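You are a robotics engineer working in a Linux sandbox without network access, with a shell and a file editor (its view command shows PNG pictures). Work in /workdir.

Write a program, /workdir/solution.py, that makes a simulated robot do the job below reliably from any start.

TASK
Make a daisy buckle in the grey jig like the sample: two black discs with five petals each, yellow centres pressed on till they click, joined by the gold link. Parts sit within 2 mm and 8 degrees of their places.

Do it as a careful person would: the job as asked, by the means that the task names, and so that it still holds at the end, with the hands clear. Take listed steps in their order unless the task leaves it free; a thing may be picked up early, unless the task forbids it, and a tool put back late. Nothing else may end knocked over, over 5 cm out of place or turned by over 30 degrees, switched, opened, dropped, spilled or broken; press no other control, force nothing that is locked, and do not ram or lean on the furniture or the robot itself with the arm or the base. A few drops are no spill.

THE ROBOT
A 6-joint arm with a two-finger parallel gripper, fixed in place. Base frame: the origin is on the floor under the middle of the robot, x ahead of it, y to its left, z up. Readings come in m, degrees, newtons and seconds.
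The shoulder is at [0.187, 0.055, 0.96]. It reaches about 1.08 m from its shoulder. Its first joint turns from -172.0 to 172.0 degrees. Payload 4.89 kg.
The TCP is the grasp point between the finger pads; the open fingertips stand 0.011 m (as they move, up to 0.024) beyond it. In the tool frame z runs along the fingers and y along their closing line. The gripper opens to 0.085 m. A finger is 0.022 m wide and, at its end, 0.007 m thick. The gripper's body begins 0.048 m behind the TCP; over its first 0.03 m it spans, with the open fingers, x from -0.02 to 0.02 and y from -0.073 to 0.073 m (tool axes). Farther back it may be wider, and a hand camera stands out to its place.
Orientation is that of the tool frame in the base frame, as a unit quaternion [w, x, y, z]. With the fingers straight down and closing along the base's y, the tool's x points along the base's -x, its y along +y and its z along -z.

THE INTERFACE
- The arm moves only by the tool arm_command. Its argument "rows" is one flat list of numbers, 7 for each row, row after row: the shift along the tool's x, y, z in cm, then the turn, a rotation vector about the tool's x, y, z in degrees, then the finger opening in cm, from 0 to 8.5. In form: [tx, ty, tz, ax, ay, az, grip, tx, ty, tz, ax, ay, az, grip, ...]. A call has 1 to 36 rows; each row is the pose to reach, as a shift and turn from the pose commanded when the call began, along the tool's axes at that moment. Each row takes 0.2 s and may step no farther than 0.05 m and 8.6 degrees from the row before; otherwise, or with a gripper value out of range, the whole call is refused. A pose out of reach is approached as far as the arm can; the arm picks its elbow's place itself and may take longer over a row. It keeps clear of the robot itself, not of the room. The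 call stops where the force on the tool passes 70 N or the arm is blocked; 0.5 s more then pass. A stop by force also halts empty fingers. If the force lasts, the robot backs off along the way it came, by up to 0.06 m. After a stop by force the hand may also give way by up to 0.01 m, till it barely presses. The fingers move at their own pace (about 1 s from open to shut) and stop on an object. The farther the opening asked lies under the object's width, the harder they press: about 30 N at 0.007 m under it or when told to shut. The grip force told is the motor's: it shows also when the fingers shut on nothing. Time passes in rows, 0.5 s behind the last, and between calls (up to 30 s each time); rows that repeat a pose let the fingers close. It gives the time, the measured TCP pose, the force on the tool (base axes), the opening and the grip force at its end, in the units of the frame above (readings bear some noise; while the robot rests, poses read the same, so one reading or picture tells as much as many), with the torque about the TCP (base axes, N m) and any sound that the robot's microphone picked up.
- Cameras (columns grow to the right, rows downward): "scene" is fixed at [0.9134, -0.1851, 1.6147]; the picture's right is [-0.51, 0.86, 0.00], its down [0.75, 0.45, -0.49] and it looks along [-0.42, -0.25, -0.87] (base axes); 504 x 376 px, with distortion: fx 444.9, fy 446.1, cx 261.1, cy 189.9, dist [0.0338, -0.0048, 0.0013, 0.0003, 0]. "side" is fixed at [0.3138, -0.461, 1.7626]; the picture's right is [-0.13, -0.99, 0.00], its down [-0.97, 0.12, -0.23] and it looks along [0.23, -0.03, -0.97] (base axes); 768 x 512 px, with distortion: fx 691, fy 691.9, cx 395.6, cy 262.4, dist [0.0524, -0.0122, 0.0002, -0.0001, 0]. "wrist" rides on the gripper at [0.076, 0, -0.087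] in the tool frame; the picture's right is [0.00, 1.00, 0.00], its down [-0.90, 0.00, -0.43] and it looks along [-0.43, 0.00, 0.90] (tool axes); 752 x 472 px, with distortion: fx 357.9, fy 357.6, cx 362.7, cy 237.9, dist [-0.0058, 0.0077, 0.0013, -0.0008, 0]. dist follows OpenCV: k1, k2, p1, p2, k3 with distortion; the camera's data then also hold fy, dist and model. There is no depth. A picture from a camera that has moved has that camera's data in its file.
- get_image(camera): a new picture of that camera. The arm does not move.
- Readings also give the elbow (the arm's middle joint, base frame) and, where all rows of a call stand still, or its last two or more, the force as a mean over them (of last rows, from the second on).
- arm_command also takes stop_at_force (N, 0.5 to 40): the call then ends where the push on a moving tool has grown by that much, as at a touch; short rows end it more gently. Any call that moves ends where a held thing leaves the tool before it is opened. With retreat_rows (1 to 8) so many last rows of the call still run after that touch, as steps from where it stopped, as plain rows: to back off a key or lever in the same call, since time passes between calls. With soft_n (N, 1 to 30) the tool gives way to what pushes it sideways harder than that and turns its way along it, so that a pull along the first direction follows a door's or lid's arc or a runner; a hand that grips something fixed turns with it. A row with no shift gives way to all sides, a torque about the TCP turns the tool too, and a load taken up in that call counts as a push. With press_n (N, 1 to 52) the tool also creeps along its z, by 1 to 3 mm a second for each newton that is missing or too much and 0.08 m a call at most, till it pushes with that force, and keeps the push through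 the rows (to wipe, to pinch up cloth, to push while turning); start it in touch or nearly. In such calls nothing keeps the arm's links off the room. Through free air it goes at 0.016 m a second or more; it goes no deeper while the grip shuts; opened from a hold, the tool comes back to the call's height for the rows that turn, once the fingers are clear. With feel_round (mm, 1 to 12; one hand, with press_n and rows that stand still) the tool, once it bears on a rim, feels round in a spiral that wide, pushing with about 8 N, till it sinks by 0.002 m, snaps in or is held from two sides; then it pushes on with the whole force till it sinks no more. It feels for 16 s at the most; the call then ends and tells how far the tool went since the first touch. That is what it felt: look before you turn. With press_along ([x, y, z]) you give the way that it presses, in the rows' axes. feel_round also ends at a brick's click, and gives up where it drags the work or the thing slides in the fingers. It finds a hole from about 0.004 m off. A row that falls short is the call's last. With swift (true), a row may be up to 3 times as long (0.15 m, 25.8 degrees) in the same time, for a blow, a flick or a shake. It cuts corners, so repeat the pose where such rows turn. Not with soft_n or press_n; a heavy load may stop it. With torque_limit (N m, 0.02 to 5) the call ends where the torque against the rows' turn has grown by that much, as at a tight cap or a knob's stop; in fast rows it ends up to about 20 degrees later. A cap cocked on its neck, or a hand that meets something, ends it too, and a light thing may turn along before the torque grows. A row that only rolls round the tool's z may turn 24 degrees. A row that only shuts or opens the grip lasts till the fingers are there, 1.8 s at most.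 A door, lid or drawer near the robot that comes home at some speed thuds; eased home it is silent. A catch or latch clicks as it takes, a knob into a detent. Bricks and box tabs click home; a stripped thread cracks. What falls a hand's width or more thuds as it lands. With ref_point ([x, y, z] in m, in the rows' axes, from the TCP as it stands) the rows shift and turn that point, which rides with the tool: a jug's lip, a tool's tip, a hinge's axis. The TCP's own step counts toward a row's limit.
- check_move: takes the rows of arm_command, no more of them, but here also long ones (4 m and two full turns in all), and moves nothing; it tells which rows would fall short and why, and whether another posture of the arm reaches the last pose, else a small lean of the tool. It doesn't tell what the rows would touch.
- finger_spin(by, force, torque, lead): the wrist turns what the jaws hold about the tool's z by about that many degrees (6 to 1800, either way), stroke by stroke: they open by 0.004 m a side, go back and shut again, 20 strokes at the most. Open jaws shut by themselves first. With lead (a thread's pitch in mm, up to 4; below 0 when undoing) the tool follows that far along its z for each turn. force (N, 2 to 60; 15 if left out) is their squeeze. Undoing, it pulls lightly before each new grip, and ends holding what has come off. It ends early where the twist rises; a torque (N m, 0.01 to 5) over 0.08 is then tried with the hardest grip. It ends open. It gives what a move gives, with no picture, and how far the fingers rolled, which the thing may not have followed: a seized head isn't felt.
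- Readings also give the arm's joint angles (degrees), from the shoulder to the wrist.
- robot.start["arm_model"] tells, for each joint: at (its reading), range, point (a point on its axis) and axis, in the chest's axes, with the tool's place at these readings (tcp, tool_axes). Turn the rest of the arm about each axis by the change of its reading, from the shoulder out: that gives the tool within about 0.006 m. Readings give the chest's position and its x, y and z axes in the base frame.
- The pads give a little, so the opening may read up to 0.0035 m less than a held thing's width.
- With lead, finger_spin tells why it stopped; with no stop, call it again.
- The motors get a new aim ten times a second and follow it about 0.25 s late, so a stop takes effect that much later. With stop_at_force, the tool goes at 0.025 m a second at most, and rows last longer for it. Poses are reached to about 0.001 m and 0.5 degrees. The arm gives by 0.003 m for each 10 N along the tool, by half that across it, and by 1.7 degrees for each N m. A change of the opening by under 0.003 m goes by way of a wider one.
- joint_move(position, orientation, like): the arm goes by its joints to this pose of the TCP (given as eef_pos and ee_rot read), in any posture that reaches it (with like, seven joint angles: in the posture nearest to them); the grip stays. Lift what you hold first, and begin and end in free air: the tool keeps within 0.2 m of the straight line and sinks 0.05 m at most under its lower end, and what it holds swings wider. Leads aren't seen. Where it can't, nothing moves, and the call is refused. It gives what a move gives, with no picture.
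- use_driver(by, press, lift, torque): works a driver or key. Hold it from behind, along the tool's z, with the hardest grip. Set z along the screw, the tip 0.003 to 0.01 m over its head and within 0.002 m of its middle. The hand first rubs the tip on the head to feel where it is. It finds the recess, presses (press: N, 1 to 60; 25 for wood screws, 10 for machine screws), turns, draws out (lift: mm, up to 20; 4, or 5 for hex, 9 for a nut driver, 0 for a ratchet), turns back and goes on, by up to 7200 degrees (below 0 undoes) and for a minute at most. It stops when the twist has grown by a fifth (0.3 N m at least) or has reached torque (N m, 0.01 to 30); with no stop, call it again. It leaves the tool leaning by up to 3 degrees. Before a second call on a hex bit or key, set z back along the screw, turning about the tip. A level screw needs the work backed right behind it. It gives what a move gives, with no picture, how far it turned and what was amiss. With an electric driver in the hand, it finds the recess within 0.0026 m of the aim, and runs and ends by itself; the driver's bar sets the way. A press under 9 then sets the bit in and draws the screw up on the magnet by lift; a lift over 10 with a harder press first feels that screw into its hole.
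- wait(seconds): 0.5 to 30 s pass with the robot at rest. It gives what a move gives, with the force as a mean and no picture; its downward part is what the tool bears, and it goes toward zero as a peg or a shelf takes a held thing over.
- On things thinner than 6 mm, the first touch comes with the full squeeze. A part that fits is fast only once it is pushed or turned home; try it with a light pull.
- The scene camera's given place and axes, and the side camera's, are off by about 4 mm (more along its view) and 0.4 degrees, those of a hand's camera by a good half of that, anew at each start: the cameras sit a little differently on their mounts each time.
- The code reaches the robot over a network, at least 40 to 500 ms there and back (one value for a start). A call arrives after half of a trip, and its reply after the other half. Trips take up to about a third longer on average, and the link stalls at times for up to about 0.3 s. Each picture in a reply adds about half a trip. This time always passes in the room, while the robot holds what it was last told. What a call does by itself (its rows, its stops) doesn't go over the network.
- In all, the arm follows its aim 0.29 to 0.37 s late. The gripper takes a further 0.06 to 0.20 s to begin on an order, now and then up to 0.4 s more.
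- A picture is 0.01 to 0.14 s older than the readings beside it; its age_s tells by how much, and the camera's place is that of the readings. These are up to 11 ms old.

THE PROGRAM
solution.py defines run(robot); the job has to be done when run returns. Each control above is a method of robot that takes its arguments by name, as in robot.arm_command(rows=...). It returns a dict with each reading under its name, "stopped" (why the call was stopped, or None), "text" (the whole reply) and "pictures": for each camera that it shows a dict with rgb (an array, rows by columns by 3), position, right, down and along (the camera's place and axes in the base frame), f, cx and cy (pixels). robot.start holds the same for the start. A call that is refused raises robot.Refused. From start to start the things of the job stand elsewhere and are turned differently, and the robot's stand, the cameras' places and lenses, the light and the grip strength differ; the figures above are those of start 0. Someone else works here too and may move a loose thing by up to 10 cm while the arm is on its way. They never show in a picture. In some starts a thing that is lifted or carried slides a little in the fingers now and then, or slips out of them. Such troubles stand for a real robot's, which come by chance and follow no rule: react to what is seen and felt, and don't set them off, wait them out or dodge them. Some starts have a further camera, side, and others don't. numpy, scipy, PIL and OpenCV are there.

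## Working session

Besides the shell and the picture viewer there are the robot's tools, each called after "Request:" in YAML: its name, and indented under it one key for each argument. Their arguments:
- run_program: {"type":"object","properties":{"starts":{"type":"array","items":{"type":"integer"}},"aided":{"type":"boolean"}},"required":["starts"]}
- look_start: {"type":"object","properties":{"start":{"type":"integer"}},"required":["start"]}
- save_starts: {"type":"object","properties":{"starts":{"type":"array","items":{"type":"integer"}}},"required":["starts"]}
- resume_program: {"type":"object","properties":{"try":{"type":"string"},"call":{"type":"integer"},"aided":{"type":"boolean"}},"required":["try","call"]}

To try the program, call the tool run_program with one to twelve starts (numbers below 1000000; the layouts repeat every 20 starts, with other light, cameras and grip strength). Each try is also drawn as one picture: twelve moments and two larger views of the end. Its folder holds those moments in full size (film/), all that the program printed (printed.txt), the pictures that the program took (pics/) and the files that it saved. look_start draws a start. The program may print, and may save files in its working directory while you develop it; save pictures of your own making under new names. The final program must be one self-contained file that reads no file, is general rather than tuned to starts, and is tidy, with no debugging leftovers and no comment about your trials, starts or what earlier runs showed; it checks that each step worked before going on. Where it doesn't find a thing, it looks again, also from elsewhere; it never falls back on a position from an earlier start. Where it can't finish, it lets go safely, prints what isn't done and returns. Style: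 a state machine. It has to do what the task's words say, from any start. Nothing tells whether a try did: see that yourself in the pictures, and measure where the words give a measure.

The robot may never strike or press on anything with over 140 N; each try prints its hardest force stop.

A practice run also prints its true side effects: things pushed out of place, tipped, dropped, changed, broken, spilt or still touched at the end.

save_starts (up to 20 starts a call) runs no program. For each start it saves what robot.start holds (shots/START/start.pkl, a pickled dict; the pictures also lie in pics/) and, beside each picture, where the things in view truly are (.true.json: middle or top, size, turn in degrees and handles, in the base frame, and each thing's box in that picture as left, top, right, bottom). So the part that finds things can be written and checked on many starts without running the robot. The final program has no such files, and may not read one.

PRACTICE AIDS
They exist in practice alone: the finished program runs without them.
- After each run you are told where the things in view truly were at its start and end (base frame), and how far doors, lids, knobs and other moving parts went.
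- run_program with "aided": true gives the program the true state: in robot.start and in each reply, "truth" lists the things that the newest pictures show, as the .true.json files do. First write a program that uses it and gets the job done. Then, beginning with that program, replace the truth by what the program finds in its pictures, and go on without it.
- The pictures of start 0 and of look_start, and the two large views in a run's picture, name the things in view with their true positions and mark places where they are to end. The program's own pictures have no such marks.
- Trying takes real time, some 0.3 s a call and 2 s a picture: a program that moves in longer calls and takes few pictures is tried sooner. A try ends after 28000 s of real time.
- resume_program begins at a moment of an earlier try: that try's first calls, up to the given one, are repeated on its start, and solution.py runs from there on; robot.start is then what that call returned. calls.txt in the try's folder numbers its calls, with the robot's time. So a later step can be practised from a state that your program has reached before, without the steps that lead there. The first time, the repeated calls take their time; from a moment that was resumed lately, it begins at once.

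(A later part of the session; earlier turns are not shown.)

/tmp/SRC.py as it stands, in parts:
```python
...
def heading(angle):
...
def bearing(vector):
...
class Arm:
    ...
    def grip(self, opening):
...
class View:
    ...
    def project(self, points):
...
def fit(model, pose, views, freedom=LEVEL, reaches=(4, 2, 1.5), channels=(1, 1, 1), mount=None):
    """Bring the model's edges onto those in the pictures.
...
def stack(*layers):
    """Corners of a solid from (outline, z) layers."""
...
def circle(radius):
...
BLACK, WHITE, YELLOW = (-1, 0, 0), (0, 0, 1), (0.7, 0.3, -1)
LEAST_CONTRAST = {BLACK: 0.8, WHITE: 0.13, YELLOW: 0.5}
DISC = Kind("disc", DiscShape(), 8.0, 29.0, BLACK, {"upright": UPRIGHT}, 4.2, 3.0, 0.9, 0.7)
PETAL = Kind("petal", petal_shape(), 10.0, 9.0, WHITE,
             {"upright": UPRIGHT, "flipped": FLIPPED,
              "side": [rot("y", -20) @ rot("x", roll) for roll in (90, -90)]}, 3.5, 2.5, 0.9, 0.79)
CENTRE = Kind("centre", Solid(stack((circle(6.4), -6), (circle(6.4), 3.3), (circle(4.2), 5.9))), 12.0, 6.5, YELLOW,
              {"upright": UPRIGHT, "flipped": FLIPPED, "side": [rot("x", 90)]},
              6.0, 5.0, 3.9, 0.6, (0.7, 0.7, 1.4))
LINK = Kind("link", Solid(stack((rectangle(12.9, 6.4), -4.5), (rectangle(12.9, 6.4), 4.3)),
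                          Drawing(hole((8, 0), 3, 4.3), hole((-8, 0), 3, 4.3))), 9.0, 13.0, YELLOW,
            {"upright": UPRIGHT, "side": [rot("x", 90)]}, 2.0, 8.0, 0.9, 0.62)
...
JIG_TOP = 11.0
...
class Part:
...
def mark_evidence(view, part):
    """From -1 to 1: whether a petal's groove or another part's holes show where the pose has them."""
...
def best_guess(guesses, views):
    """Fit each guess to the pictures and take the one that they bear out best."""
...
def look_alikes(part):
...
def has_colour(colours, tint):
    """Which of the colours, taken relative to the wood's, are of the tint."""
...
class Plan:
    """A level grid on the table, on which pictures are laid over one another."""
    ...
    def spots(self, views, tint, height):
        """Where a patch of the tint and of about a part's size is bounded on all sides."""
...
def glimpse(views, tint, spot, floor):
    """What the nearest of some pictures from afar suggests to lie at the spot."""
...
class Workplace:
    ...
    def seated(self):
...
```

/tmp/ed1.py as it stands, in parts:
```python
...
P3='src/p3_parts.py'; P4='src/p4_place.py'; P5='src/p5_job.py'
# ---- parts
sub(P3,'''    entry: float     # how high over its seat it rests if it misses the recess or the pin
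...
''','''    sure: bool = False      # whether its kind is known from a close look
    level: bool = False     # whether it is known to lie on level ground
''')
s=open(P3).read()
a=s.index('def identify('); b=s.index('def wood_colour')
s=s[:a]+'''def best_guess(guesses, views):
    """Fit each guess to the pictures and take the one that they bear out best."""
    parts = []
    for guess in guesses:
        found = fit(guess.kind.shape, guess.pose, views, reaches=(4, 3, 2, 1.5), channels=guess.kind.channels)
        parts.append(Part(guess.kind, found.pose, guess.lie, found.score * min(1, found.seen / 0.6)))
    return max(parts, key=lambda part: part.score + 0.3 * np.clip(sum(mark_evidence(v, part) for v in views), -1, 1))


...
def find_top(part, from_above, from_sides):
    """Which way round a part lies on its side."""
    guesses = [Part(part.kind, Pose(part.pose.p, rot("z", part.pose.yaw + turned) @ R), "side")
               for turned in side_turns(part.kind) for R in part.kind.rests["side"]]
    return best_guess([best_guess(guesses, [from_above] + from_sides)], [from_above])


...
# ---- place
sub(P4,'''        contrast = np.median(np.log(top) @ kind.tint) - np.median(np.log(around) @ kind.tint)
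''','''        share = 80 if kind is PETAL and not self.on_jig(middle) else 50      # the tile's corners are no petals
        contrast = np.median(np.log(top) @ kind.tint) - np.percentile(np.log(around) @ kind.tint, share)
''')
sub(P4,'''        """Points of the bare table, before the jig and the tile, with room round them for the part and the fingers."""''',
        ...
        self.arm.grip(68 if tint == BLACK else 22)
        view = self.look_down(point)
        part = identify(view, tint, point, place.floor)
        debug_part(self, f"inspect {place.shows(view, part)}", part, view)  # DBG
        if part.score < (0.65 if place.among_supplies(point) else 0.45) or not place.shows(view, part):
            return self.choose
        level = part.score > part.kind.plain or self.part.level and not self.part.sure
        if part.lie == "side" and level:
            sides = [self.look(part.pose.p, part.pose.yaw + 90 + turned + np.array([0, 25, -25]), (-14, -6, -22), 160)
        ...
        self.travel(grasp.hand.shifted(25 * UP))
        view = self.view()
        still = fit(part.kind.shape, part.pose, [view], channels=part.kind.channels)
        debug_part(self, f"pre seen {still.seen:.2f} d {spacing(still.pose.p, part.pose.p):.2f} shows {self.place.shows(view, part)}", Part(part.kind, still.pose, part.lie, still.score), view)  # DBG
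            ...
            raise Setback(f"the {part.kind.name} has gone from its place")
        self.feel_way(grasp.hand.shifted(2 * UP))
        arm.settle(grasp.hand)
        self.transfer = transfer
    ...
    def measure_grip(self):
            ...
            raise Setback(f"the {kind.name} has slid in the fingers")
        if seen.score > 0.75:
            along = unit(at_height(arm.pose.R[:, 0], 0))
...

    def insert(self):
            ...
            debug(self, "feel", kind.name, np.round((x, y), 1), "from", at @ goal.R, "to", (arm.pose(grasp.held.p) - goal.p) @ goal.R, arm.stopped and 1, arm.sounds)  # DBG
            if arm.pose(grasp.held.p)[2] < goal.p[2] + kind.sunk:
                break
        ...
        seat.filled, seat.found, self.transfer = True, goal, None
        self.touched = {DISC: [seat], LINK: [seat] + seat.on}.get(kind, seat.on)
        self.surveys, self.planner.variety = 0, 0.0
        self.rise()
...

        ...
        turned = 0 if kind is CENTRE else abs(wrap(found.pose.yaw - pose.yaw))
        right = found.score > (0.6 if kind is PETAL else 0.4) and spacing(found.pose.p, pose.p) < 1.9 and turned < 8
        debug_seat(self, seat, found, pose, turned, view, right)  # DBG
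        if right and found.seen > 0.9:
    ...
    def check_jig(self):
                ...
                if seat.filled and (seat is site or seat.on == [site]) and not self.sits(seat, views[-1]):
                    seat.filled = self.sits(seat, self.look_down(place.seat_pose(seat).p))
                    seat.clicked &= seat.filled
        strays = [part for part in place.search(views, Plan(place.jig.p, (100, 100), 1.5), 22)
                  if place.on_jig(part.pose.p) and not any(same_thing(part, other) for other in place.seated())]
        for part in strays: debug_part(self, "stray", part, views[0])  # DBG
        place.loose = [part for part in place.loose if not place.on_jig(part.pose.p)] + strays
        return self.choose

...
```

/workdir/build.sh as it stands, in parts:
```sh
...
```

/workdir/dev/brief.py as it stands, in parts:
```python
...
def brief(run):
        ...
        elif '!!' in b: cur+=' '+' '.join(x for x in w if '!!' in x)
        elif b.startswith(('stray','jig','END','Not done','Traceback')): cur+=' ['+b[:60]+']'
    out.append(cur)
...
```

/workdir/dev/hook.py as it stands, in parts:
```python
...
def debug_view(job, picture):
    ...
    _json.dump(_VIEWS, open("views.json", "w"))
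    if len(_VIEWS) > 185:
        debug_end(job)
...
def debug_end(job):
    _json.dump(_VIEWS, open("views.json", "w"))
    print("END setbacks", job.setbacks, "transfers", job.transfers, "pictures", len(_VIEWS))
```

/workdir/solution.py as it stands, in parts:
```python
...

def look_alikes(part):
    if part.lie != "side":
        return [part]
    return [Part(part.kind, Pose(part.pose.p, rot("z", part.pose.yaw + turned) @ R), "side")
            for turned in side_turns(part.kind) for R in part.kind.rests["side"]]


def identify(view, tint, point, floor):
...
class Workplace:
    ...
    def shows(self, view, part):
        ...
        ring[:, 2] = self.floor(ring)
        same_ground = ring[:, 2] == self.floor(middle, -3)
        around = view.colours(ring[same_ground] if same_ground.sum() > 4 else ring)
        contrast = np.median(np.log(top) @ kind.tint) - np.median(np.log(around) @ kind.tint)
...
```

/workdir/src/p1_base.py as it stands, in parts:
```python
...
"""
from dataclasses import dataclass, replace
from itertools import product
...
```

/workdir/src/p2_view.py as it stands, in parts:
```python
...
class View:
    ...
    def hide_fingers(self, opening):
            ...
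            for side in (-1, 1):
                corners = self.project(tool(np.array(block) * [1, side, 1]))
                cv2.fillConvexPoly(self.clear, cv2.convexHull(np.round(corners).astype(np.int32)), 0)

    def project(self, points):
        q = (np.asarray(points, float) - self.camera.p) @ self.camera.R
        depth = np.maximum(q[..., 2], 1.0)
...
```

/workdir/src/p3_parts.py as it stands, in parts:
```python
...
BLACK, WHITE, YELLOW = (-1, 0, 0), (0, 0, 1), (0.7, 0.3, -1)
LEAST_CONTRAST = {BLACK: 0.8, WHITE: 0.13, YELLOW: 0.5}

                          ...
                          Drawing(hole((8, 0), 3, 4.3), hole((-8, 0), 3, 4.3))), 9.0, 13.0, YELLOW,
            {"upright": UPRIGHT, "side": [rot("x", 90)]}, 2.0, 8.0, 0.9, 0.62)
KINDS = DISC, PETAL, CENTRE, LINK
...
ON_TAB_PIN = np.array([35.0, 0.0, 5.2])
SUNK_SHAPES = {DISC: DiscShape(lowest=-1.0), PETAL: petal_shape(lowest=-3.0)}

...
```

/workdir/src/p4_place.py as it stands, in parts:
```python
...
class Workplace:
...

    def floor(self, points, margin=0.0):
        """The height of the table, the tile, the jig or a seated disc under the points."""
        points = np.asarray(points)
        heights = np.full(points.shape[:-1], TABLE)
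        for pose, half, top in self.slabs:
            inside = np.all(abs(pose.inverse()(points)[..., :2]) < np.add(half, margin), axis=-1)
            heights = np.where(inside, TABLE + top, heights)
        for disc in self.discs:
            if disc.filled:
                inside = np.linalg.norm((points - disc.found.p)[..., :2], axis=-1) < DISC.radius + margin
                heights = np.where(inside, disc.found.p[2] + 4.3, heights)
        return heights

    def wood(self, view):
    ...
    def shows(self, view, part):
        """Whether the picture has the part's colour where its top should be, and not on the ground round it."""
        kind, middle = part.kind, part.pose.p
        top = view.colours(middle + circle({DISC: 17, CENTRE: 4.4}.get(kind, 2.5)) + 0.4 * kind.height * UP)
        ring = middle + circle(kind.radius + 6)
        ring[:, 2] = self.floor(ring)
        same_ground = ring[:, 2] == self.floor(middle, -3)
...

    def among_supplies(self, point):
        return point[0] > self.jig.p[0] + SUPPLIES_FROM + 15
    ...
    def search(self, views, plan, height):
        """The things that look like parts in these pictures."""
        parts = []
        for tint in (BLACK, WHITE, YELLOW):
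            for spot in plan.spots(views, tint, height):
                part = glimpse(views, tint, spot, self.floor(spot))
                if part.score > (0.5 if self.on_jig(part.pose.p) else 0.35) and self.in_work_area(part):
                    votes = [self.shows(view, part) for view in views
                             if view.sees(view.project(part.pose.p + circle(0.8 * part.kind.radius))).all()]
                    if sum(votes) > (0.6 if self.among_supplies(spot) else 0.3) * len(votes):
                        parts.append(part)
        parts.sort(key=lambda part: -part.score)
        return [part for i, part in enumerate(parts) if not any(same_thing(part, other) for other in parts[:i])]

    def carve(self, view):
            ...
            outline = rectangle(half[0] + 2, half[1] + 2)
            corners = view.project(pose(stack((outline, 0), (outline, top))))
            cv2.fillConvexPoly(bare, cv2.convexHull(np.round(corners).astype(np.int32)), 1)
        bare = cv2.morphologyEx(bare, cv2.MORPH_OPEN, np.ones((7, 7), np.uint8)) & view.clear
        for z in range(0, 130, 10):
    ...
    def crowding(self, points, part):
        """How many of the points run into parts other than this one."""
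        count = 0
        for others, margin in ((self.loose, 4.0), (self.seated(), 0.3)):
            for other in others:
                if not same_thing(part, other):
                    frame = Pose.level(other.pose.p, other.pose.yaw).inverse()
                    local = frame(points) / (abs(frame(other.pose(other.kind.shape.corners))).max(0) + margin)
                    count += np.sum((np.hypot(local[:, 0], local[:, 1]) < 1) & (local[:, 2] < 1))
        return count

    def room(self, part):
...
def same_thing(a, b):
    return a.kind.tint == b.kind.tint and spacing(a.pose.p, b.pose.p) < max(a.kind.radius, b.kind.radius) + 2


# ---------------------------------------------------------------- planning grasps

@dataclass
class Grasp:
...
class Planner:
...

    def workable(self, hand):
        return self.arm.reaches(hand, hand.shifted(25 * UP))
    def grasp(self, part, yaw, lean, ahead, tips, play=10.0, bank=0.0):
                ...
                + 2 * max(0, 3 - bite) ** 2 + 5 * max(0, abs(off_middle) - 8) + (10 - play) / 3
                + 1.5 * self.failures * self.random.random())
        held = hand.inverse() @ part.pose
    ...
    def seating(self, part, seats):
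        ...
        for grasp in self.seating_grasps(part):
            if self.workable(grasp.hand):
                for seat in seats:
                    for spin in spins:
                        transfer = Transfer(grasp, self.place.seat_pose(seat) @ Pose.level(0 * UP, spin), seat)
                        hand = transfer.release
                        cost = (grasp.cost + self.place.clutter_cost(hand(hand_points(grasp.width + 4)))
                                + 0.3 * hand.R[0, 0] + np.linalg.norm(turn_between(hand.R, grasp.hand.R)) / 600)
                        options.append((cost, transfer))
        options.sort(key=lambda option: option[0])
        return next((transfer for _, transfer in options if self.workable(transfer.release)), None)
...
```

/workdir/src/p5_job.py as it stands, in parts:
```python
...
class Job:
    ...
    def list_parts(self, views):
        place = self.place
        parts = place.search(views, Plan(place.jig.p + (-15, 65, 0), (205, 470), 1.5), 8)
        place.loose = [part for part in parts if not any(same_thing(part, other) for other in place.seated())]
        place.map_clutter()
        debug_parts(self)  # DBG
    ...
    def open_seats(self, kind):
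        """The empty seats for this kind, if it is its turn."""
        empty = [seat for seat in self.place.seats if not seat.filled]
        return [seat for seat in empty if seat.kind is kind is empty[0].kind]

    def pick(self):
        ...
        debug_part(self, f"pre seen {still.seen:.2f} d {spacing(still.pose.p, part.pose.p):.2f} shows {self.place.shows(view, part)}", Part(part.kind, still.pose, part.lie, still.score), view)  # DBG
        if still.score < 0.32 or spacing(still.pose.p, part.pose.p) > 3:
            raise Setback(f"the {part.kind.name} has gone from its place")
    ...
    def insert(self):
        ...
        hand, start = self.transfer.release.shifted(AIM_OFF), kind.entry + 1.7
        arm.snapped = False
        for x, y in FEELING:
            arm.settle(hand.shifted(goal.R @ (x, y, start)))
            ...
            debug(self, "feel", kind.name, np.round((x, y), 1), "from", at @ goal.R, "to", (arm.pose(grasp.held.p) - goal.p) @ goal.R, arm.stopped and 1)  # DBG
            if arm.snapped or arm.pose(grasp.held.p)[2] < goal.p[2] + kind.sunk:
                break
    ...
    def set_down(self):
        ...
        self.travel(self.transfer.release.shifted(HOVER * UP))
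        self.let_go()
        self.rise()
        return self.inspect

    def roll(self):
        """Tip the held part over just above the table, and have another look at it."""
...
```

```bash
cd /workdir && cat > dev/t_top.py <<'EOF'
import sys; sys.path.insert(0,'/workdir/dev')
from lib import *
ims=[]
for d in sorted(glob.glob('/workdir/runs/019*')+glob.glob('/workdir/runs/020*')):
    d=d.split('/')[-1]; V=runviews(d); place,m=runplace(d)
    for n,e in enumerate(V):
        ag=[q for q in e.get('parts',[]) if q['what']=='again']
        if not ag or ag[0]['kind']!='petal': continue
        k=len(ag); top=rview(V[n-k]); sides=[rview(x) for x in V[n-k+1:n+1]]
        q=rpart([q for q in V[n-k]['parts'] if q['what'].startswith('inspect')][0]); q.lie='side'
        rows=[]
        for g in look_alikes(q):
            f=fit(PETAL.shape,g.pose,[top],reaches=(4,3,2,1.5)); p=Part(PETAL,f.pose,'side')
            rows.append((round(f.score,2),round(bearing(f.pose.R[:,2])),[round(mark_evidence(v,p),1) for v in sides],[round(fit(PETAL.shape,f.pose,[v]).score,2) for v in sides]))
        rows.sort(reverse=True)
        print(d[-3:],n+1,'chosen',round(bearing(np.array(ag[0]['R'])[:,2])),*rows[:3])
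        if (d[-3:],n+1) in (('148',47),('148',64),('158',59),('159',70)):
            ims.append(np.hstack([label(crop(u8(v.rgb),*np.round(v.project(q.pose.p)),70,70,3,1.5),f'{d[-3:]} {n+1}') for v in [top]+sides]))
cv2.imwrite('v/a.png',np.vstack([np.hstack(ims[:2]),np.hstack(ims[2:4])])[...,::-1])
EOF
python3 dev/t_top.py
```

```text
123 30 chosen 31 (0.82, 31, [1.0, 0.0], [0.72, 0.74]) (0.79, 33, [-0.9, 0.0], [0.48, 0.37]) (0.7, -148, [0.0, -1.0], [0.78, 0.76])
128 47 chosen 91 (0.89, 91, [1.0, 0.0], [0.84, 0.87]) (0.87, 92, [-0.4, 0.0], [0.5, 0.55]) (0.74, -90, [0.0, -1.0], [0.84, 0.82])
133 30 chosen 61 (0.85, 61, [1.0, 0.0], [0.73, 0.88]) (0.8, 61, [-1.0, 0.0], [0.37, 0.58]) (0.74, -117, [0.0, 0.0], [0.73, 0.86])
133 47 chosen -83 (0.87, 99, [1.0, 0.0], [0.79, 0.87]) (0.85, 101, [-1.0, 0.0], [0.55, 0.46]) (0.71, -83, [0.0, 1.0], [0.78, 0.85])
133 51 chosen 120 (0.86, 120, [1.0, 0.0], [0.77, 0.84]) (0.85, 120, [-0.3, 0.0], [0.49, 0.53]) (0.74, -59, [0.0, -1.0], [0.75, 0.88])
133 89 chosen 62 (0.86, 62, [0.0, 1.0], [0.88, 0.53]) (0.84, 63, [0.0, -1.0], [0.5, 0.42]) (0.74, -119, [1.0, 0.0], [0.87, 0.58])
134 53 chosen -172 (0.87, -172, [0.0, 1.0], [0.82, 0.69]) (0.82, -173, [0.0, -1.0], [0.49, 0.5]) (0.74, 8, [1.0, 0.0], [0.8, 0.77])
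138 32 chosen -120 (0.81, -120, [1.0, 0.0], [0.66, 0.71]) (0.79, -119, [1.0, 0.0], [0.54, 0.49]) (0.72, 59, [0.0, 1.0], [0.69, 0.7])
138 36 chosen -30 (0.87, -30, [1.0, 0.0], [0.53, 0.52]) (0.85, -29, [-0.6, 0.0], [0.53, 0.42]) (0.82, 151, [0.0, 1.0], [0.61, 0.59])
138 40 chosen -121 (0.82, -119, [-1.0, 0.0], [0.47, 0.56]) (0.82, -121, [1.0, 0.0], [0.69, 0.6]) (0.77, 60, [0.0, 1.0], [0.71, 0.58])
138 61 chosen -175 (0.83, 5, [1.0, 0.0], [0.71, 0.63]) (0.76, 6, [-1.0, 0.0], [0.51, 0.5]) (0.75, -175, [0.0, 1.0], [0.75, 0.68])
138 65 chosen 1 (0.84, 1, [1.0, 0.0], [0.75, 0.55]) (0.8, 1, [-1.0, 0.0], [0.54, 0.55]) (0.71, -178, [0.0, -1.0], [0.84, 0.56])
138 93 chosen 55 (0.79, 55, [1.0, 0.0], [0.7, 0.57]) (0.68, 55, [-1.0, 0.0], [0.46, 0.58]) (0.63, -123, [0.0, -0.3], [0.73, 0.56])
138 106 chosen 55 (0.85, 55, [1.0, 0.0], [0.6, 0.57]) (0.78, 56, [-1.0, 0.0], [0.49, 0.59]) (0.67, -123, [0.0, 0.7], [0.68, 0.6])
138 119 chosen 56 (0.85, 56, [0.0, 1.0], [0.57, 0.77]) (0.84, 56, [0.0, -1.0], [0.49, 0.51]) (0.75, -124, [-0.4, 0.0], [0.61, 0.85])
143 32 chosen 17 (0.81, 17, [1.0, 0.0], [0.75, 0.81]) (0.74, 18, [-1.0, 0.0], [0.53, 0.55]) (0.7, -162, [0.0, -1.0], [0.83, 0.84])
145 36 chosen -120 (0.85, -121, [1.0, 0.0], [0.7, 0.73]) (0.81, -121, [-1.0, 0.0], [0.52, 0.47]) (0.78, 61, [0.0, 1.0], [0.79, 0.78])
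145 40 chosen -90 (0.89, -90, [1.0, 0.0], [0.67, 0.6]) (0.86, -90, [-1.0, 0.0], [0.46, 0.54]) (0.77, 89, [0.0, -1.0], [0.71, 0.62])
148 47 chosen 93 (0.88, 93, [1.0, 0.0], [0.77, 0.84]) (0.86, 93, [0.5, 0.0], [0.53, 0.53]) (0.76, -88, [0.0, -0.9], [0.79, 0.88])
148 64 chosen -87 (0.88, 93, [1.0, 0.0], [0.73, 0.87]) (0.87, 94, [-1.0, 0.0], [0.49, 0.55]) (0.76, -87, [0.0, 1.0], [0.77, 0.89])
148 70 chosen 22 (0.81, 22, [1.0, 0.0], [0.82, 0.68]) (0.79, 24, [-1.0, 0.0], [0.55, 0.54]) (0.72, -156, [0.0, -0.6], [0.89, 0.7])
153 36 chosen 134 (0.87, 134, [1.0, 0.0], [0.65, 0.77]) (0.86, 135, [1.0, 0.0], [0.47, 0.52]) (0.77, -45, [0.0, -1.0], [0.67, 0.72])
153 48 chosen 99 (0.87, 99, [1.0, 0.0], [0.76, 0.85]) (0.81, 100, [-1.0, 0.0], [0.47, 0.5]) (0.72, -82, [0.0, 1.0], [0.76, 0.82])
153 52 chosen 100 (0.88, 100, [1.0, 0.0], [0.77, 0.86]) (0.85, 100, [-0.4, 0.0], [0.5, 0.54]) (0.73, -80, [0.0, -1.0], [0.75, 0.83])
158 35 chosen -121 (0.83, -121, [1.0, 0.0], [0.66, 0.76]) (0.81, -119, [1.0, 0.0], [0.55, 0.55]) (0.77, 59, [0.0, 1.0], [0.71, 0.7])
158 39 chosen -31 (0.81, -31, [1.0, 0.0], [0.6, 0.82]) (0.79, -30, [1.0, 0.0], [0.52, 0.56]) (0.73, 148, [0.0, 1.0], [0.7, 0.76])
158 43 chosen 89 (0.88, 89, [1.0, 0.0], [0.7, 0.78]) (0.87, 89, [1.0, 0.0], [0.57, 0.55]) (0.72, -92, [0.0, 0.5], [0.71, 0.72])
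158 59 chosen -173 (0.85, 4, [1.0, 0.0], [0.75, 0.71]) (0.77, 4, [-1.0, 0.0], [0.54, 0.61]) (0.7, -175, [0.0, 1.0], [0.55, 0.54])
158 63 chosen 37 (0.87, 37, [1.0, 0.0], [0.71, 0.86]) (0.83, 37, [-1.0, 0.0], [0.5, 0.49]) (0.73, -143, [0.0, -0.1], [0.8, 0.84])
159 70 chosen 3 (0.89, -177, [1.0, 0.0], [0.55, 0.81]) (0.88, -176, [-1.0, 0.0], [0.42, 0.52]) (0.75, 3, [0.0, 1.0], [0.68, 0.72])
159 74 chosen -117 (0.88, -117, [1.0, 0.0], [0.84, 0.73]) (0.87, -116, [-1.0, 0.0], [0.5, 0.38]) (0.77, 64, [0.0, -1.0], [0.71, 0.75])
```

View /workdir/v/a.png

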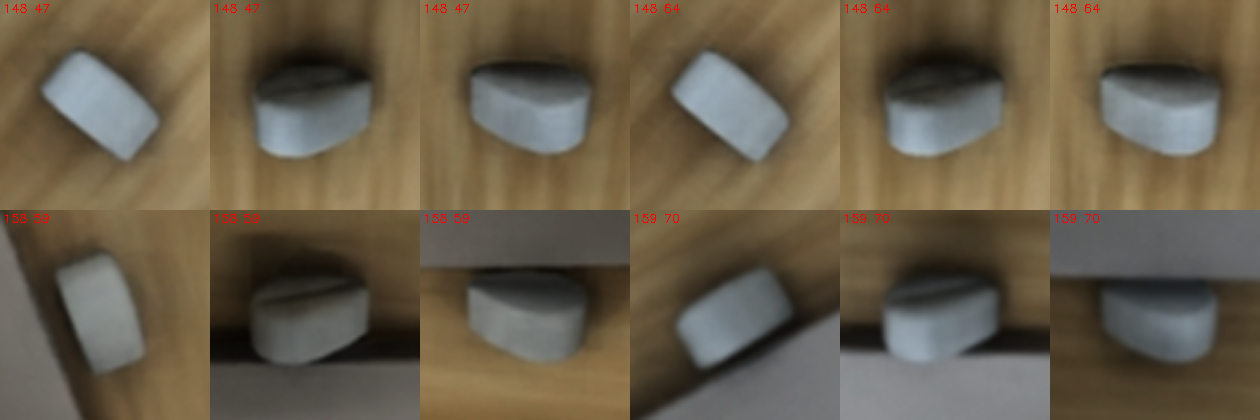

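```bash
cd /workdir && rm -rf src_old3 && cp -r src src_old3 && python3 - <<'EOF'
exec(open('/tmp/ed1.py').read().split('# ---- parts')[0])
P1='/workdir/src/p1_base.py'; P2='/workdir/src/p2_view.py'
sub(P1,"from dataclasses import dataclass, replace","from copy import copy\nfrom dataclasses import dataclass, replace")
sub(P2,'''    def project(self, points):
''','''    def painted(self, solids, colour):
        """A copy in which the solids, given by their corners, are painted over."""
        view = copy(self)
        view.rgb = self.rgb.copy()
        for corners in solids:
            cv2.fillConvexPoly(view.rgb, self.outline(corners), colour)
        return view

    def outline(self, corners):
        return cv2.convexHull(np.round(self.project(corners)).astype(np.int32))

    def project(self, points):
''')
sub(P2,'''                corners = self.project(tool(np.array(block) * [1, side, 1]))
                cv2.fillConvexPoly(self.clear, cv2.convexHull(np.round(corners).astype(np.int32)), 0)
''','''                cv2.fillConvexPoly(self.clear, self.outline(tool(np.array(block) * [1, side, 1])), 0)
''')
sub(P3,"LEAST_CONTRAST = {BLACK: 0.8,","LEAST_CONTRAST = {BLACK: 0.55,")
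sub(P3,'''"side": [rot("x", 90)]}, 2.0, 8.0, 0.9, 0.62)''','''"side": [rot("x", 90)]}, 2.0, 8.0, 2.3, 0.62)''')
sub(P3,'''SUNK_SHAPES =''','''# A disc's tab and pins: the middle of the top, and half the length and width.
DISC_FITTINGS = [((34.5, 0, 0.7), (6, 7)), ((35, 0, 8.7), (1.5, 1.5)), ((0, 0, 10.2), (1.5, 1.5))]
SUNK_SHAPES =''')
sub(P3,'''    for guess in guesses:
        height = guess.kind.shape.resting(guess.pose.p, guess.pose.R, floor(guess.pose.p)).p[2]
        guess.pose = Pose(view.locate(view.project(guess.pose.p), height), guess.pose.R)
    return best_guess([alike for guess in guesses for alike in look_alikes(guess)], [view])
''','''    placed = []
    for guess, lift in product(guesses, (0, -3, 3, 6, 9, 12) if tint == BLACK else (0,)):    # a disc's size tells its height
        height = guess.kind.shape.resting(guess.pose.p, guess.pose.R, floor(guess.pose.p) + lift).p[2]
        placed += look_alikes(replace(guess, pose=Pose(view.locate(view.project(guess.pose.p), height), guess.pose.R)))
    return best_guess(placed, [view])
''')
sub(P3,'''    """Which way round a part lies on its side."""
    return best_guess([best_guess(look_alikes(part), [from_above] + from_sides)], [from_above])
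''','''    """Which way round a part lies on its side. Where a petal has its dome is plain from above."""
    ways = [way for way in look_alikes(part) if part.kind is not PETAL or way.pose.R[:, 2] @ part.pose.R[:, 2] > 0]
    return best_guess([best_guess(ways, [from_above] + from_sides)], [from_above])
''')

sub(P4,'''    def floor(self, points, margin=0.0):
        """The height of the table, the tile, the jig or a seated disc under the points."""
        points = np.asarray(points)
        heights = np.full(points.shape[:-1], TABLE)
        for pose, half, top in self.slabs:
            inside = np.all(abs(pose.inverse()(points)[..., :2]) < np.add(half, margin), axis=-1)
            heights = np.where(inside, TABLE + top, heights)
        for disc in self.discs:
            if disc.filled:
                inside = np.linalg.norm((points - disc.found.p)[..., :2], axis=-1) < DISC.radius + margin
                heights = np.where(inside, disc.found.p[2] + 4.3, heights)
        return heights
''','''    def on_buckle(self, point):
        return self.floor(point) > TABLE + JIG_TOP

    def floor(self, points, margin=0.0):
        """The height of the table, the tile, the jig or the buckle under the points."""
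        boxes, ovals = [(pose.shifted(top * UP), half) for pose, half, top in self.slabs], []
        for part in self.seated() if self.on_jig(points).any() else []:
            *half, top = part.kind.shape.corners.max(0)
            ovals.append((part.pose.shifted((top + 0.3) * UP), half))
            if part.kind is DISC:
                boxes += [(part.pose @ Pose.level(middle, 0), half) for middle, half in DISC_FITTINGS]
        heights = np.full(np.shape(points)[:-1], TABLE)
        for tops, order in ((boxes, np.inf), (ovals, 2)):
            for top, half in tops:
                local = top.inverse()(points)[..., :2] / np.maximum(np.add(half, margin), 0.01)
                heights = np.maximum(heights, top.p[2] * (np.linalg.norm(local, order, axis=-1) < 1))
        return heights

    def without_seated(self, view, tint):
        """The picture with the seated petals or yellow parts painted dark, so that only strays remain."""
        solids = [part.pose(corners + unit(corners)) for part in self.seated() if part.kind.tint == tint != BLACK
                  for corners in [part.kind.shape.corners]]
        return view.painted(solids, (0.35 * float(self.wood(view)[0]),) * 3) if solids else view
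''')
sub(P4,'''        """Whether the picture has the part's colour where its top should be, and not on the ground round it."""
        kind, middle = part.kind, part.pose.p
        top = view.colours(middle + circle({DISC: 17, CENTRE: 4.4}.get(kind, 2.5)) + 0.4 * kind.height * UP)
        ring = middle + circle(kind.radius + 6)
''','''        """Whether the picture has the part's colour where its top should be, and not on the ground round it."""
        kind, middle = part.kind, part.pose.p
        ring = middle + circle(kind.radius + 6)
''')
sub(P4,'''        contrast = np.median(np.log(top) @ kind.tint) - np.median(np.log(around) @ kind.tint)
        coloured = has_colour(top / self.wood(view), kind.tint).mean()
        return contrast > LEAST_CONTRAST[kind.tint] and coloured > (0.85 if kind is DISC else 0.6)
''','''        contrast = np.median(np.log(view.colours(part.top())) @ kind.tint) - np.median(np.log(around) @ kind.tint)
        return contrast > LEAST_CONTRAST[kind.tint] and self.is_coloured(view, part)

    def is_coloured(self, view, part):
        share = has_colour(view.colours(part.top()) / self.wood(view), part.kind.tint).mean()
        return share > (0.85 if part.kind is DISC else 0.6)
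''')
sub(P3,'''    level: bool = False     # whether it is known to lie on level ground
''','''    level: bool = False     # whether it is known to lie on level ground

    def top(self):
        """A ring of points on its upper side."""
        return self.pose.p + circle({DISC: 17, CENTRE: 4.4}.get(self.kind, 2.5)) + 0.4 * self.kind.height * UP
''')
sub(P4,'''        """The things that look like parts in these pictures."""
        parts = []
        for tint in (BLACK, WHITE, YELLOW):
            for spot in plan.spots(views, tint, height):
                part = glimpse(views, tint, spot, self.floor(spot))
                if part.score > (0.5 if self.on_jig(part.pose.p) else 0.35) and self.in_work_area(part):
                    votes = [self.shows(view, part) for view in views
                             if view.sees(view.project(part.pose.p + circle(0.8 * part.kind.radius))).all()]
                    if sum(votes) > (0.6 if self.among_supplies(spot) else 0.3) * len(votes):
                        parts.append(part)
        parts.sort(key=lambda part: -part.score)
        return [part for i, part in enumerate(parts) if not any(same_thing(part, other) for other in parts[:i])]
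''','''        """The things that look like loose parts in these pictures."""
        parts = []
        for tint in (BLACK, WHITE, YELLOW):
            cleared = [self.without_seated(view, tint) for view in views]
            for spot in plan.spots(cleared, tint, height):
                if tint == BLACK and any(disc.filled and spacing(spot, disc.found.p) < 30 for disc in self.discs):
                    continue
                part = glimpse(cleared, tint, spot, self.floor(spot, -3))
                least = 0.15 if self.on_buckle(part.pose.p) else 0.5 if self.on_jig(part.pose.p) else 0.35
                if part.score > (0.3 if tint == BLACK else least) and self.in_work_area(part):
                    votes = [self.shows(view, part) for view in cleared
                             if view.sees(view.project(part.pose.p + circle(0.8 * part.kind.radius))).all()]
                    if sum(votes) > (0.6 if self.among_supplies(spot) else 0.3) * len(votes):
                        parts.append(part)
        return distinct(sorted(parts, key=lambda part: -part.score))
''')
sub(P4,'''            corners = view.project(pose(stack((outline, 0), (outline, top))))
            cv2.fillConvexPoly(bare, cv2.convexHull(np.round(corners).astype(np.int32)), 1)
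''','''            cv2.fillConvexPoly(bare, view.outline(pose(stack((outline, 0), (outline, top)))), 1)
''')
sub(P4,'''        """How many of the points run into parts other than this one."""
        count = 0
        for others, margin in ((self.loose, 4.0), (self.seated(), 0.3)):
            for other in others:
                if not same_thing(part, other):
                    frame = Pose.level(other.pose.p, other.pose.yaw).inverse()
                    local = frame(points) / (abs(frame(other.pose(other.kind.shape.corners))).max(0) + margin)
                    count += np.sum((np.hypot(local[:, 0], local[:, 1]) < 1) & (local[:, 2] < 1))
        return count
''','''        """How many of the points run into loose parts other than this one."""
        count = 0
        for other in self.loose:
            if not same_thing(part, other):
                frame = Pose.level(other.pose.p, other.pose.yaw).inverse()
                local = frame(points) / (abs(frame(other.pose(other.kind.shape.corners))).max(0) + 4.0)
                count += np.sum((np.hypot(local[:, 0], local[:, 1]) < 1) & (local[:, 2] < 1))
        return count
''')
sub(P4,'''< max(a.kind.radius, b.kind.radius) + 2
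''','''< max(a.kind.radius, b.kind.radius) + 2


def distinct(parts):
    return [part for i, part in enumerate(parts) if not any(same_thing(part, other) for other in parts[:i])]
''')
sub(P4,'''            if self.workable(grasp.hand):
                for seat in seats:
                    for spin in spins:
                        transfer = Transfer(grasp, self.place.seat_pose(seat) @ Pose.level(0 * UP, spin), seat)
                        hand = transfer.release
                        cost = (grasp.cost + self.place.clutter_cost(hand(hand_points(grasp.width + 4)))
                                + 0.3 * hand.R[0, 0] + np.linalg.norm(turn_between(hand.R, grasp.hand.R)) / 600)
                        options.append((cost, transfer))
''','''            for seat, spin in product(seats, spins) if self.workable(grasp.hand) else ():
                transfer = Transfer(grasp, self.place.seat_pose(seat) @ Pose.level(0 * UP, spin), seat)
                hand = transfer.release
                cost = (grasp.cost + self.place.clutter_cost(hand(hand_points(grasp.width + 4))) + 0.3 * hand.R[0, 0]
                        + np.linalg.norm(turn_between(hand.R, grasp.hand.R)) / 600 + self.whim() / 2)
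                options.append((cost, transfer))
''')
sub(P4,'''                + 1.5 * self.failures * self.random.random())''','''                + 1.5 * self.whim())''')
sub(P4,'''    def workable(self, hand):''','''    def whim(self):
        return self.failures * self.random.random()

    def workable(self, hand):''')

sub(P5,'''        parts = place.search(views, Plan(place.jig.p + (-15, 65, 0), (205, 470), 1.5), 8)
        place.loose = [part for part in parts if not any(same_thing(part, other) for other in place.seated())]
''','''        place.loose = place.search(views, Plan(place.jig.p + (-15, 65, 0), (205, 470), 1.5), 8)
''')
sub(P5,'''        view = self.look_down(point)
        part = identify(view, tint, point, place.floor)
''','''        view = place.without_seated(self.look_down(point), tint)
        part = identify(view, tint, point, place.floor)
''')
sub(P5,'''        if part.score < (0.65 if place.among_supplies(point) else 0.45) or not place.shows(view, part):
            return self.choose
        level = part.score > part.kind.plain or self.part.level
''','''        least = 0.65 if place.among_supplies(point) else 0.15 if place.on_buckle(part.pose.p) else 0.45
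        if part.score < least or not place.shows(view, part):
            return self.choose
        level = self.part.level or place.lies_level(part)
''')
sub(P4,'''    def among_supplies(self, point):''','''    def lies_level(self, part):
        foot = part.pose(part.kind.shape.corners)[:, 2].min()
        return part.score > part.kind.plain and foot < self.floor(part.pose.p) + 1 and not self.on_jig(part.pose.p)

    def among_supplies(self, point):''')
sub(P5,'''        """The empty seats for this kind, if it is its turn."""
        empty = [seat for seat in self.place.seats if not seat.filled]
        return [seat for seat in empty if seat.kind is kind is empty[0].kind]
''','''        """The empty seats for this kind, if it is its turn. The farther pocket is filled first."""
        empty = [seat for seat in self.place.seats if not seat.filled]
        return [seat for seat in empty[:1 if kind is DISC else None] if seat.kind is kind is empty[0].kind]
''')
sub(P5,'''        view = self.view()
        still = fit(''','''        view = self.place.without_seated(self.view(), part.kind.tint)
        still = fit(''')
sub(P5,'''        if still.score < 0.32 or spacing''','''        if still.score < min(0.32, 0.5 * part.score) or spacing''')
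sub(P5,'''        self.feel_way(grasp.hand.shifted(2 * UP))
''','''        if self.place.on_jig(part.pose.p):
            self.touched = self.place.discs
        self.feel_way(grasp.hand.shifted(2 * UP))
''')
sub(P5,'''        arm.snapped = False
        for x, y in FEELING:''','''        self.touched = {DISC: [seat], LINK: [seat] + seat.on}.get(kind, seat.on)
        for x, y in FEELING:''')
sub(P5,"if arm.snapped or arm.pose(grasp.held.p)[2]","if arm.pose(grasp.held.p)[2]")
sub(P5,'''        self.touched = {DISC: [seat], LINK: [seat] + seat.on}.get(kind, seat.on)
        self.surveys''','''        self.surveys''')
sub(P5,'''        self.let_go()
        self.rise()
        return self.inspect
''','''        self.let_go()
        self.rise()
        self.place.loose.append(self.part)
        return self.check_jig if self.touched else self.inspect
''')
sub(P5,'''        right = found.score > (0.6 if kind is PETAL else 0.4) and spacing(found.pose.p, pose.p) < 1.9 and turned < 8
''','''        right = (found.score > (0.6 if kind is DISC else 0.4) and spacing(found.pose.p, pose.p) < 1.9 and turned < 8
                 and (kind is DISC or self.place.is_coloured(view, Part(kind, found.pose))))
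''')
sub(P5,'''                    seat.filled = self.sits(seat, self.look_down(place.seat_pose(seat).p))
                    seat.clicked &= seat.filled
        strays = [part for part in place.search(views, Plan(place.jig.p, (100, 100), 1.5), 22)
                  if place.on_jig(part.pose.p) and not any(same_thing(part, other) for other in place.seated())]
        for part in strays: debug_part(self, "stray", part, views[0])  # DBG
        place.loose = [part for part in place.loose if not place.on_jig(part.pose.p)] + strays
''','''                    laden = any(other.filled and seat in other.on for other in place.seats)
                    seat.filled = laden or self.sits(seat, self.look_down(place.seat_pose(seat).p))
                    seat.clicked &= seat.filled
        near = place.search(views, Plan(place.jig.p, (100, 100), 1.5), 22)
        strays = [part for part in near if place.on_jig(part.pose.p)]
        for part in strays: debug_part(self, "stray", part, views[0])  # DBG
        place.loose, self.touched = distinct(strays + place.loose), []
''')
sub(P5,'''        if seen.score > 0.75:''','''        if seen.score > (0.6 if kind is DISC else 0.75):''')
EOF
./build.sh; cat > dev/t_sits.py <<'EOF'
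import sys; sys.path.insert(0,'/workdir/dev')
from lib import *
# replay the jig checks of a run: colour test of seated parts, and strays found
for d in sorted(glob.glob('/workdir/runs/'+sys.argv[1]+'*')):
    d=d.split('/')[-1]; V=runviews(d); place,m=runplace(d); bad=[]; st=[]; t0=time.time(); c=0
    for n,e in enumerate(V):
        if e['state']!='check_jig': continue
        v=rview(e); c+=1
        for s in e.get('seats',[]):
            seat=place.seats[s['i']]; seat.filled=True; seat.found=Pose.level(s['p'],s['yaw'])
            if seat.kind is not DISC and not place.is_coloured(v,Part(seat.kind,seat.found)): bad.append((n+1,s['kind']))
        st+=[(n+1,p.kind.name[0],round(p.score,2),*np.round(p.pose.p-place.jig.p)[:2].astype(int).tolist()) for p in place.search([v],Plan(place.jig.p,(100,100),1.5),22) if place.on_jig(p.pose.p)]
    print(d,'uncoloured',bad,'strays',st,f'{(time.time()-t0)/c:.1f}s')
EOF
python3 dev/t_sits.py 020
```

```text
1660 solution.py
020_start143 uncoloured [] strays [] 0.7s
020_start145 uncoloured [] strays [] 0.7s
020_start148 uncoloured [] strays [] 0.5s
020_start153 uncoloured [] strays [] 0.7s
020_start155 uncoloured [] strays [(23, 'd', 0.66, -1, 42), (42, 'd', 0.45, -1, 43), (43, 'd', 0.3, -11, 27), (51, 'd', 0.43, 0, 42), (52, 'd', 0.34, -11, 27), (60, 'd', 0.44, 0, 42), (69, 'd', 0.46, -1, 43), (70, 'd', 0.33, -11, 27), (78, 'd', 0.32, -11, 28), (86, 'd', 0.47, 0, 42), (87, 'd', 0.32, -11, 27), (95, 'd', 0.43, -1, 42), (96, 'd', 0.33, -11, 27)] 0.4s
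020_start156 uncoloured [] strays [] 0.5s
020_start158 uncoloured [] strays [] 0.7s
020_start159 uncoloured [] strays [(27, 'd', 0.66, -22, -59), (28, 'd', 0.68, -23, -59), (28, 'p', 0.51, 6, -78)] 0.5s
```

```bash
cd /workdir && cat > dev/drop.py <<'EOF'


# ---- practice only: let go of parts over the jig, to try the recovery
_insert = Job.insert
_RNG = None
_COUNT = {}


def insert(self):
    global _RNG
    if _RNG is None:
        _RNG = np.random.default_rng(int(abs(self.mount[0]) * 1e6))
        _COUNT["when"] = {("disc", int(_RNG.integers(1, 4))), ("petal", int(_RNG.integers(3, 7))), ("petal", int(_RNG.integers(8, 11))),
                          ("petal", 12), ("centre", int(_RNG.integers(1, 3))), ("link", 1)}
    name = self.part.kind.name
    _COUNT[name] = _COUNT.get(name, 0) + 1
    if (name, _COUNT[name]) in _COUNT["when"]:
        off = _RNG.uniform(0, 22) * heading(_RNG.uniform(0, 360)); h = _RNG.uniform(16, 30)
        self.travel(self.transfer.release.shifted(off + h * UP))
        self.arm.grip(self.transfer.grasp.width + 8); self.arm.grip(0)
        debug(self, "DROP", name, self.arm.pose(self.transfer.grasp.held.p) - self.place.jig.p)
    return _insert(self)


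Job.insert = insert
EOF
sed -i 's/len(_VIEWS) > 185/len(_VIEWS) > 300/' dev/hook.py
python3 - <<'EOF'
import re
s=open('/workdir/dev/brief.py').read()
s=s.replace("elif b.startswith(('stray','jig',","elif b.startswith('stray'): v=num(b); cur+=f' [stray {w[1][0]} {v[0]:.2f} {v[1]:.0f},{v[2]:.0f}]'\n        elif b.startswith(('DROP','jig',")
open('/workdir/dev/brief.py','w').write(s)
h=open('/workdir/dev/hook.py').read()
h=h.replace('''    print("END setbacks"''','''    print("\\n" * 1500)
    print("END setbacks"''')
open('/workdir/dev/hook.py','w').write(h)
EOF
cat > /tmp/t1.py <<'EOF'
import sys; sys.path.insert(0,'/workdir/dev')
from lib import *
for d,n,at in (('020_start155',23,(-1,42)),('020_start155',42,(-1,43)),('020_start155',42,(-11,27)),('020_start159',29,(-22,-59)),('020_start158',14,(-13,-152)),('020_start155',25,(-4,-163)),('020_start159',18,(-167,-129))):
    V=runviews(d); place,m=runplace(d); v=rview(V[n-1]); t0=time.time()
    p=identify(v,BLACK,place.jig.p+(*at,0),place.floor); print(d,n,p.score,p.pose.p-place.jig.p,p.pose.yaw,place.shows(v,p),place.lies_level(p),time.time()-t0)
    if n==14: cv2.imwrite('v/a.png',overlay(v,DISC.shape,p.pose,3,(220,220),0.6)[...,::-1])
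EOF
python3 /tmp/t1.py
```

```text
020_start155 23 0.7589492308646113 [-1.27 42.   15.  ] -93.05922948245117 True False 0.4954030513763428
020_start155 42 0.7013213108840944 [-0.   43.26 12.  ] -90.51041396400751 True False 0.2887876033782959
020_start155 42 0.7442039921187971 [-13.03  38.26  21.  ] -93.5473601300115 False False 0.3771052360534668
020_start159 29 0.9632566856442735 [-22.24 -59.32  15.  ] 65.55938279456926 True False 0.4203760623931885
020_start158 14 0.9427297177209267 [ -12.98 -152.14    4.  ] -62.63899560870287 True True 0.3585793972015381
020_start155 25 0.9669931634876715 [  -3.74 -163.05    4.  ] -92.88532520343753 True True 0.308063268661499
020_start159 18 0.8824122185791362 [-166.82 -129.39    4.  ] -42.46111195566206 True True 0.29865121841430664
```

View /workdir/v/a.png

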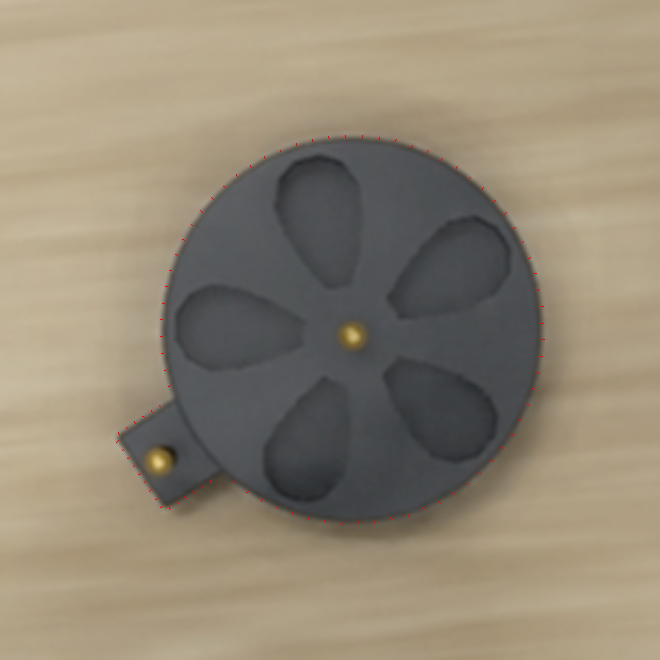

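```bash
cd /workdir && python3 - <<'EOF'
exec(open('/tmp/ed1.py').read().split('# ---- parts')[0])
sub(P3,'''    placed = []
    for guess, lift in product(guesses, (0, -3, 3, 6, 9, 12) if tint == BLACK else (0,)):    # a disc's size tells its height
        height = guess.kind.shape.resting(guess.pose.p, guess.pose.R, floor(guess.pose.p) + lift).p[2]
        placed += look_alikes(replace(guess, pose=Pose(view.locate(view.project(guess.pose.p), height), guess.pose.R)))
    return best_guess(placed, [view])
''','''    for guess in guesses:
        height = guess.kind.shape.resting(guess.pose.p, guess.pose.R, floor(guess.pose.p)).p[2]
        guess.pose = Pose(view.locate(view.project(guess.pose.p), height), guess.pose.R)
    return best_guess([alike for guess in guesses for alike in look_alikes(guess)], [view])
''')
sub(P3,'''def look_alikes(part):
    if part.lie != "side":
''','''def look_alikes(part):
    """The poses that a rough look from above does not tell from the part's own."""
    if part.kind is DISC:
        return [Part(DISC, Pose.level(part.pose.p + lift * UP, part.pose.yaw + turned))
                for lift in (0, 4, 8, 12) for turned in (0, -4, 4)]
    if part.lie != "side":
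''')
sub(P4,'''        same_ground = ring[:, 2] == self.floor(middle, -3)
''','''        same_ground = (ring[:, 2] == self.floor(middle, -3)) | (kind is DISC)
''')
EOF
python3 /tmp/t1.py && ./build.sh && cat dev/drop.py >> solution.py && cp solution.py sol_021.py
```

```text
020_start155 23 0.7592047483799731 [-1.27 42.   15.  ] -93.05833542339116 True False 0.6164569854736328
020_start155 42 0.49722246856135244 [-0.58 43.02 15.  ] -89.7635958705201 True False 0.5978546142578125
020_start155 42 0.6938381928809702 [-13.46  38.62  19.  ] -93.07486072648035 True False 0.6305508613586426
020_start159 29 0.9636573930996546 [-22.24 -59.32  15.  ] 65.56020530481945 True False 0.5078771114349365
020_start158 14 0.9427905218702276 [ -12.98 -152.14    4.  ] -62.641136245097485 True True 0.5126457214355469
020_start155 25 0.9669931634876715 [  -3.74 -163.05    4.  ] -92.8853252034363 True True 0.6137373447418213
020_start159 18 0.8824608270876051 [-166.82 -129.39    4.  ] -42.462712013663094 True True 0.5715234279632568
1664 solution.py
```

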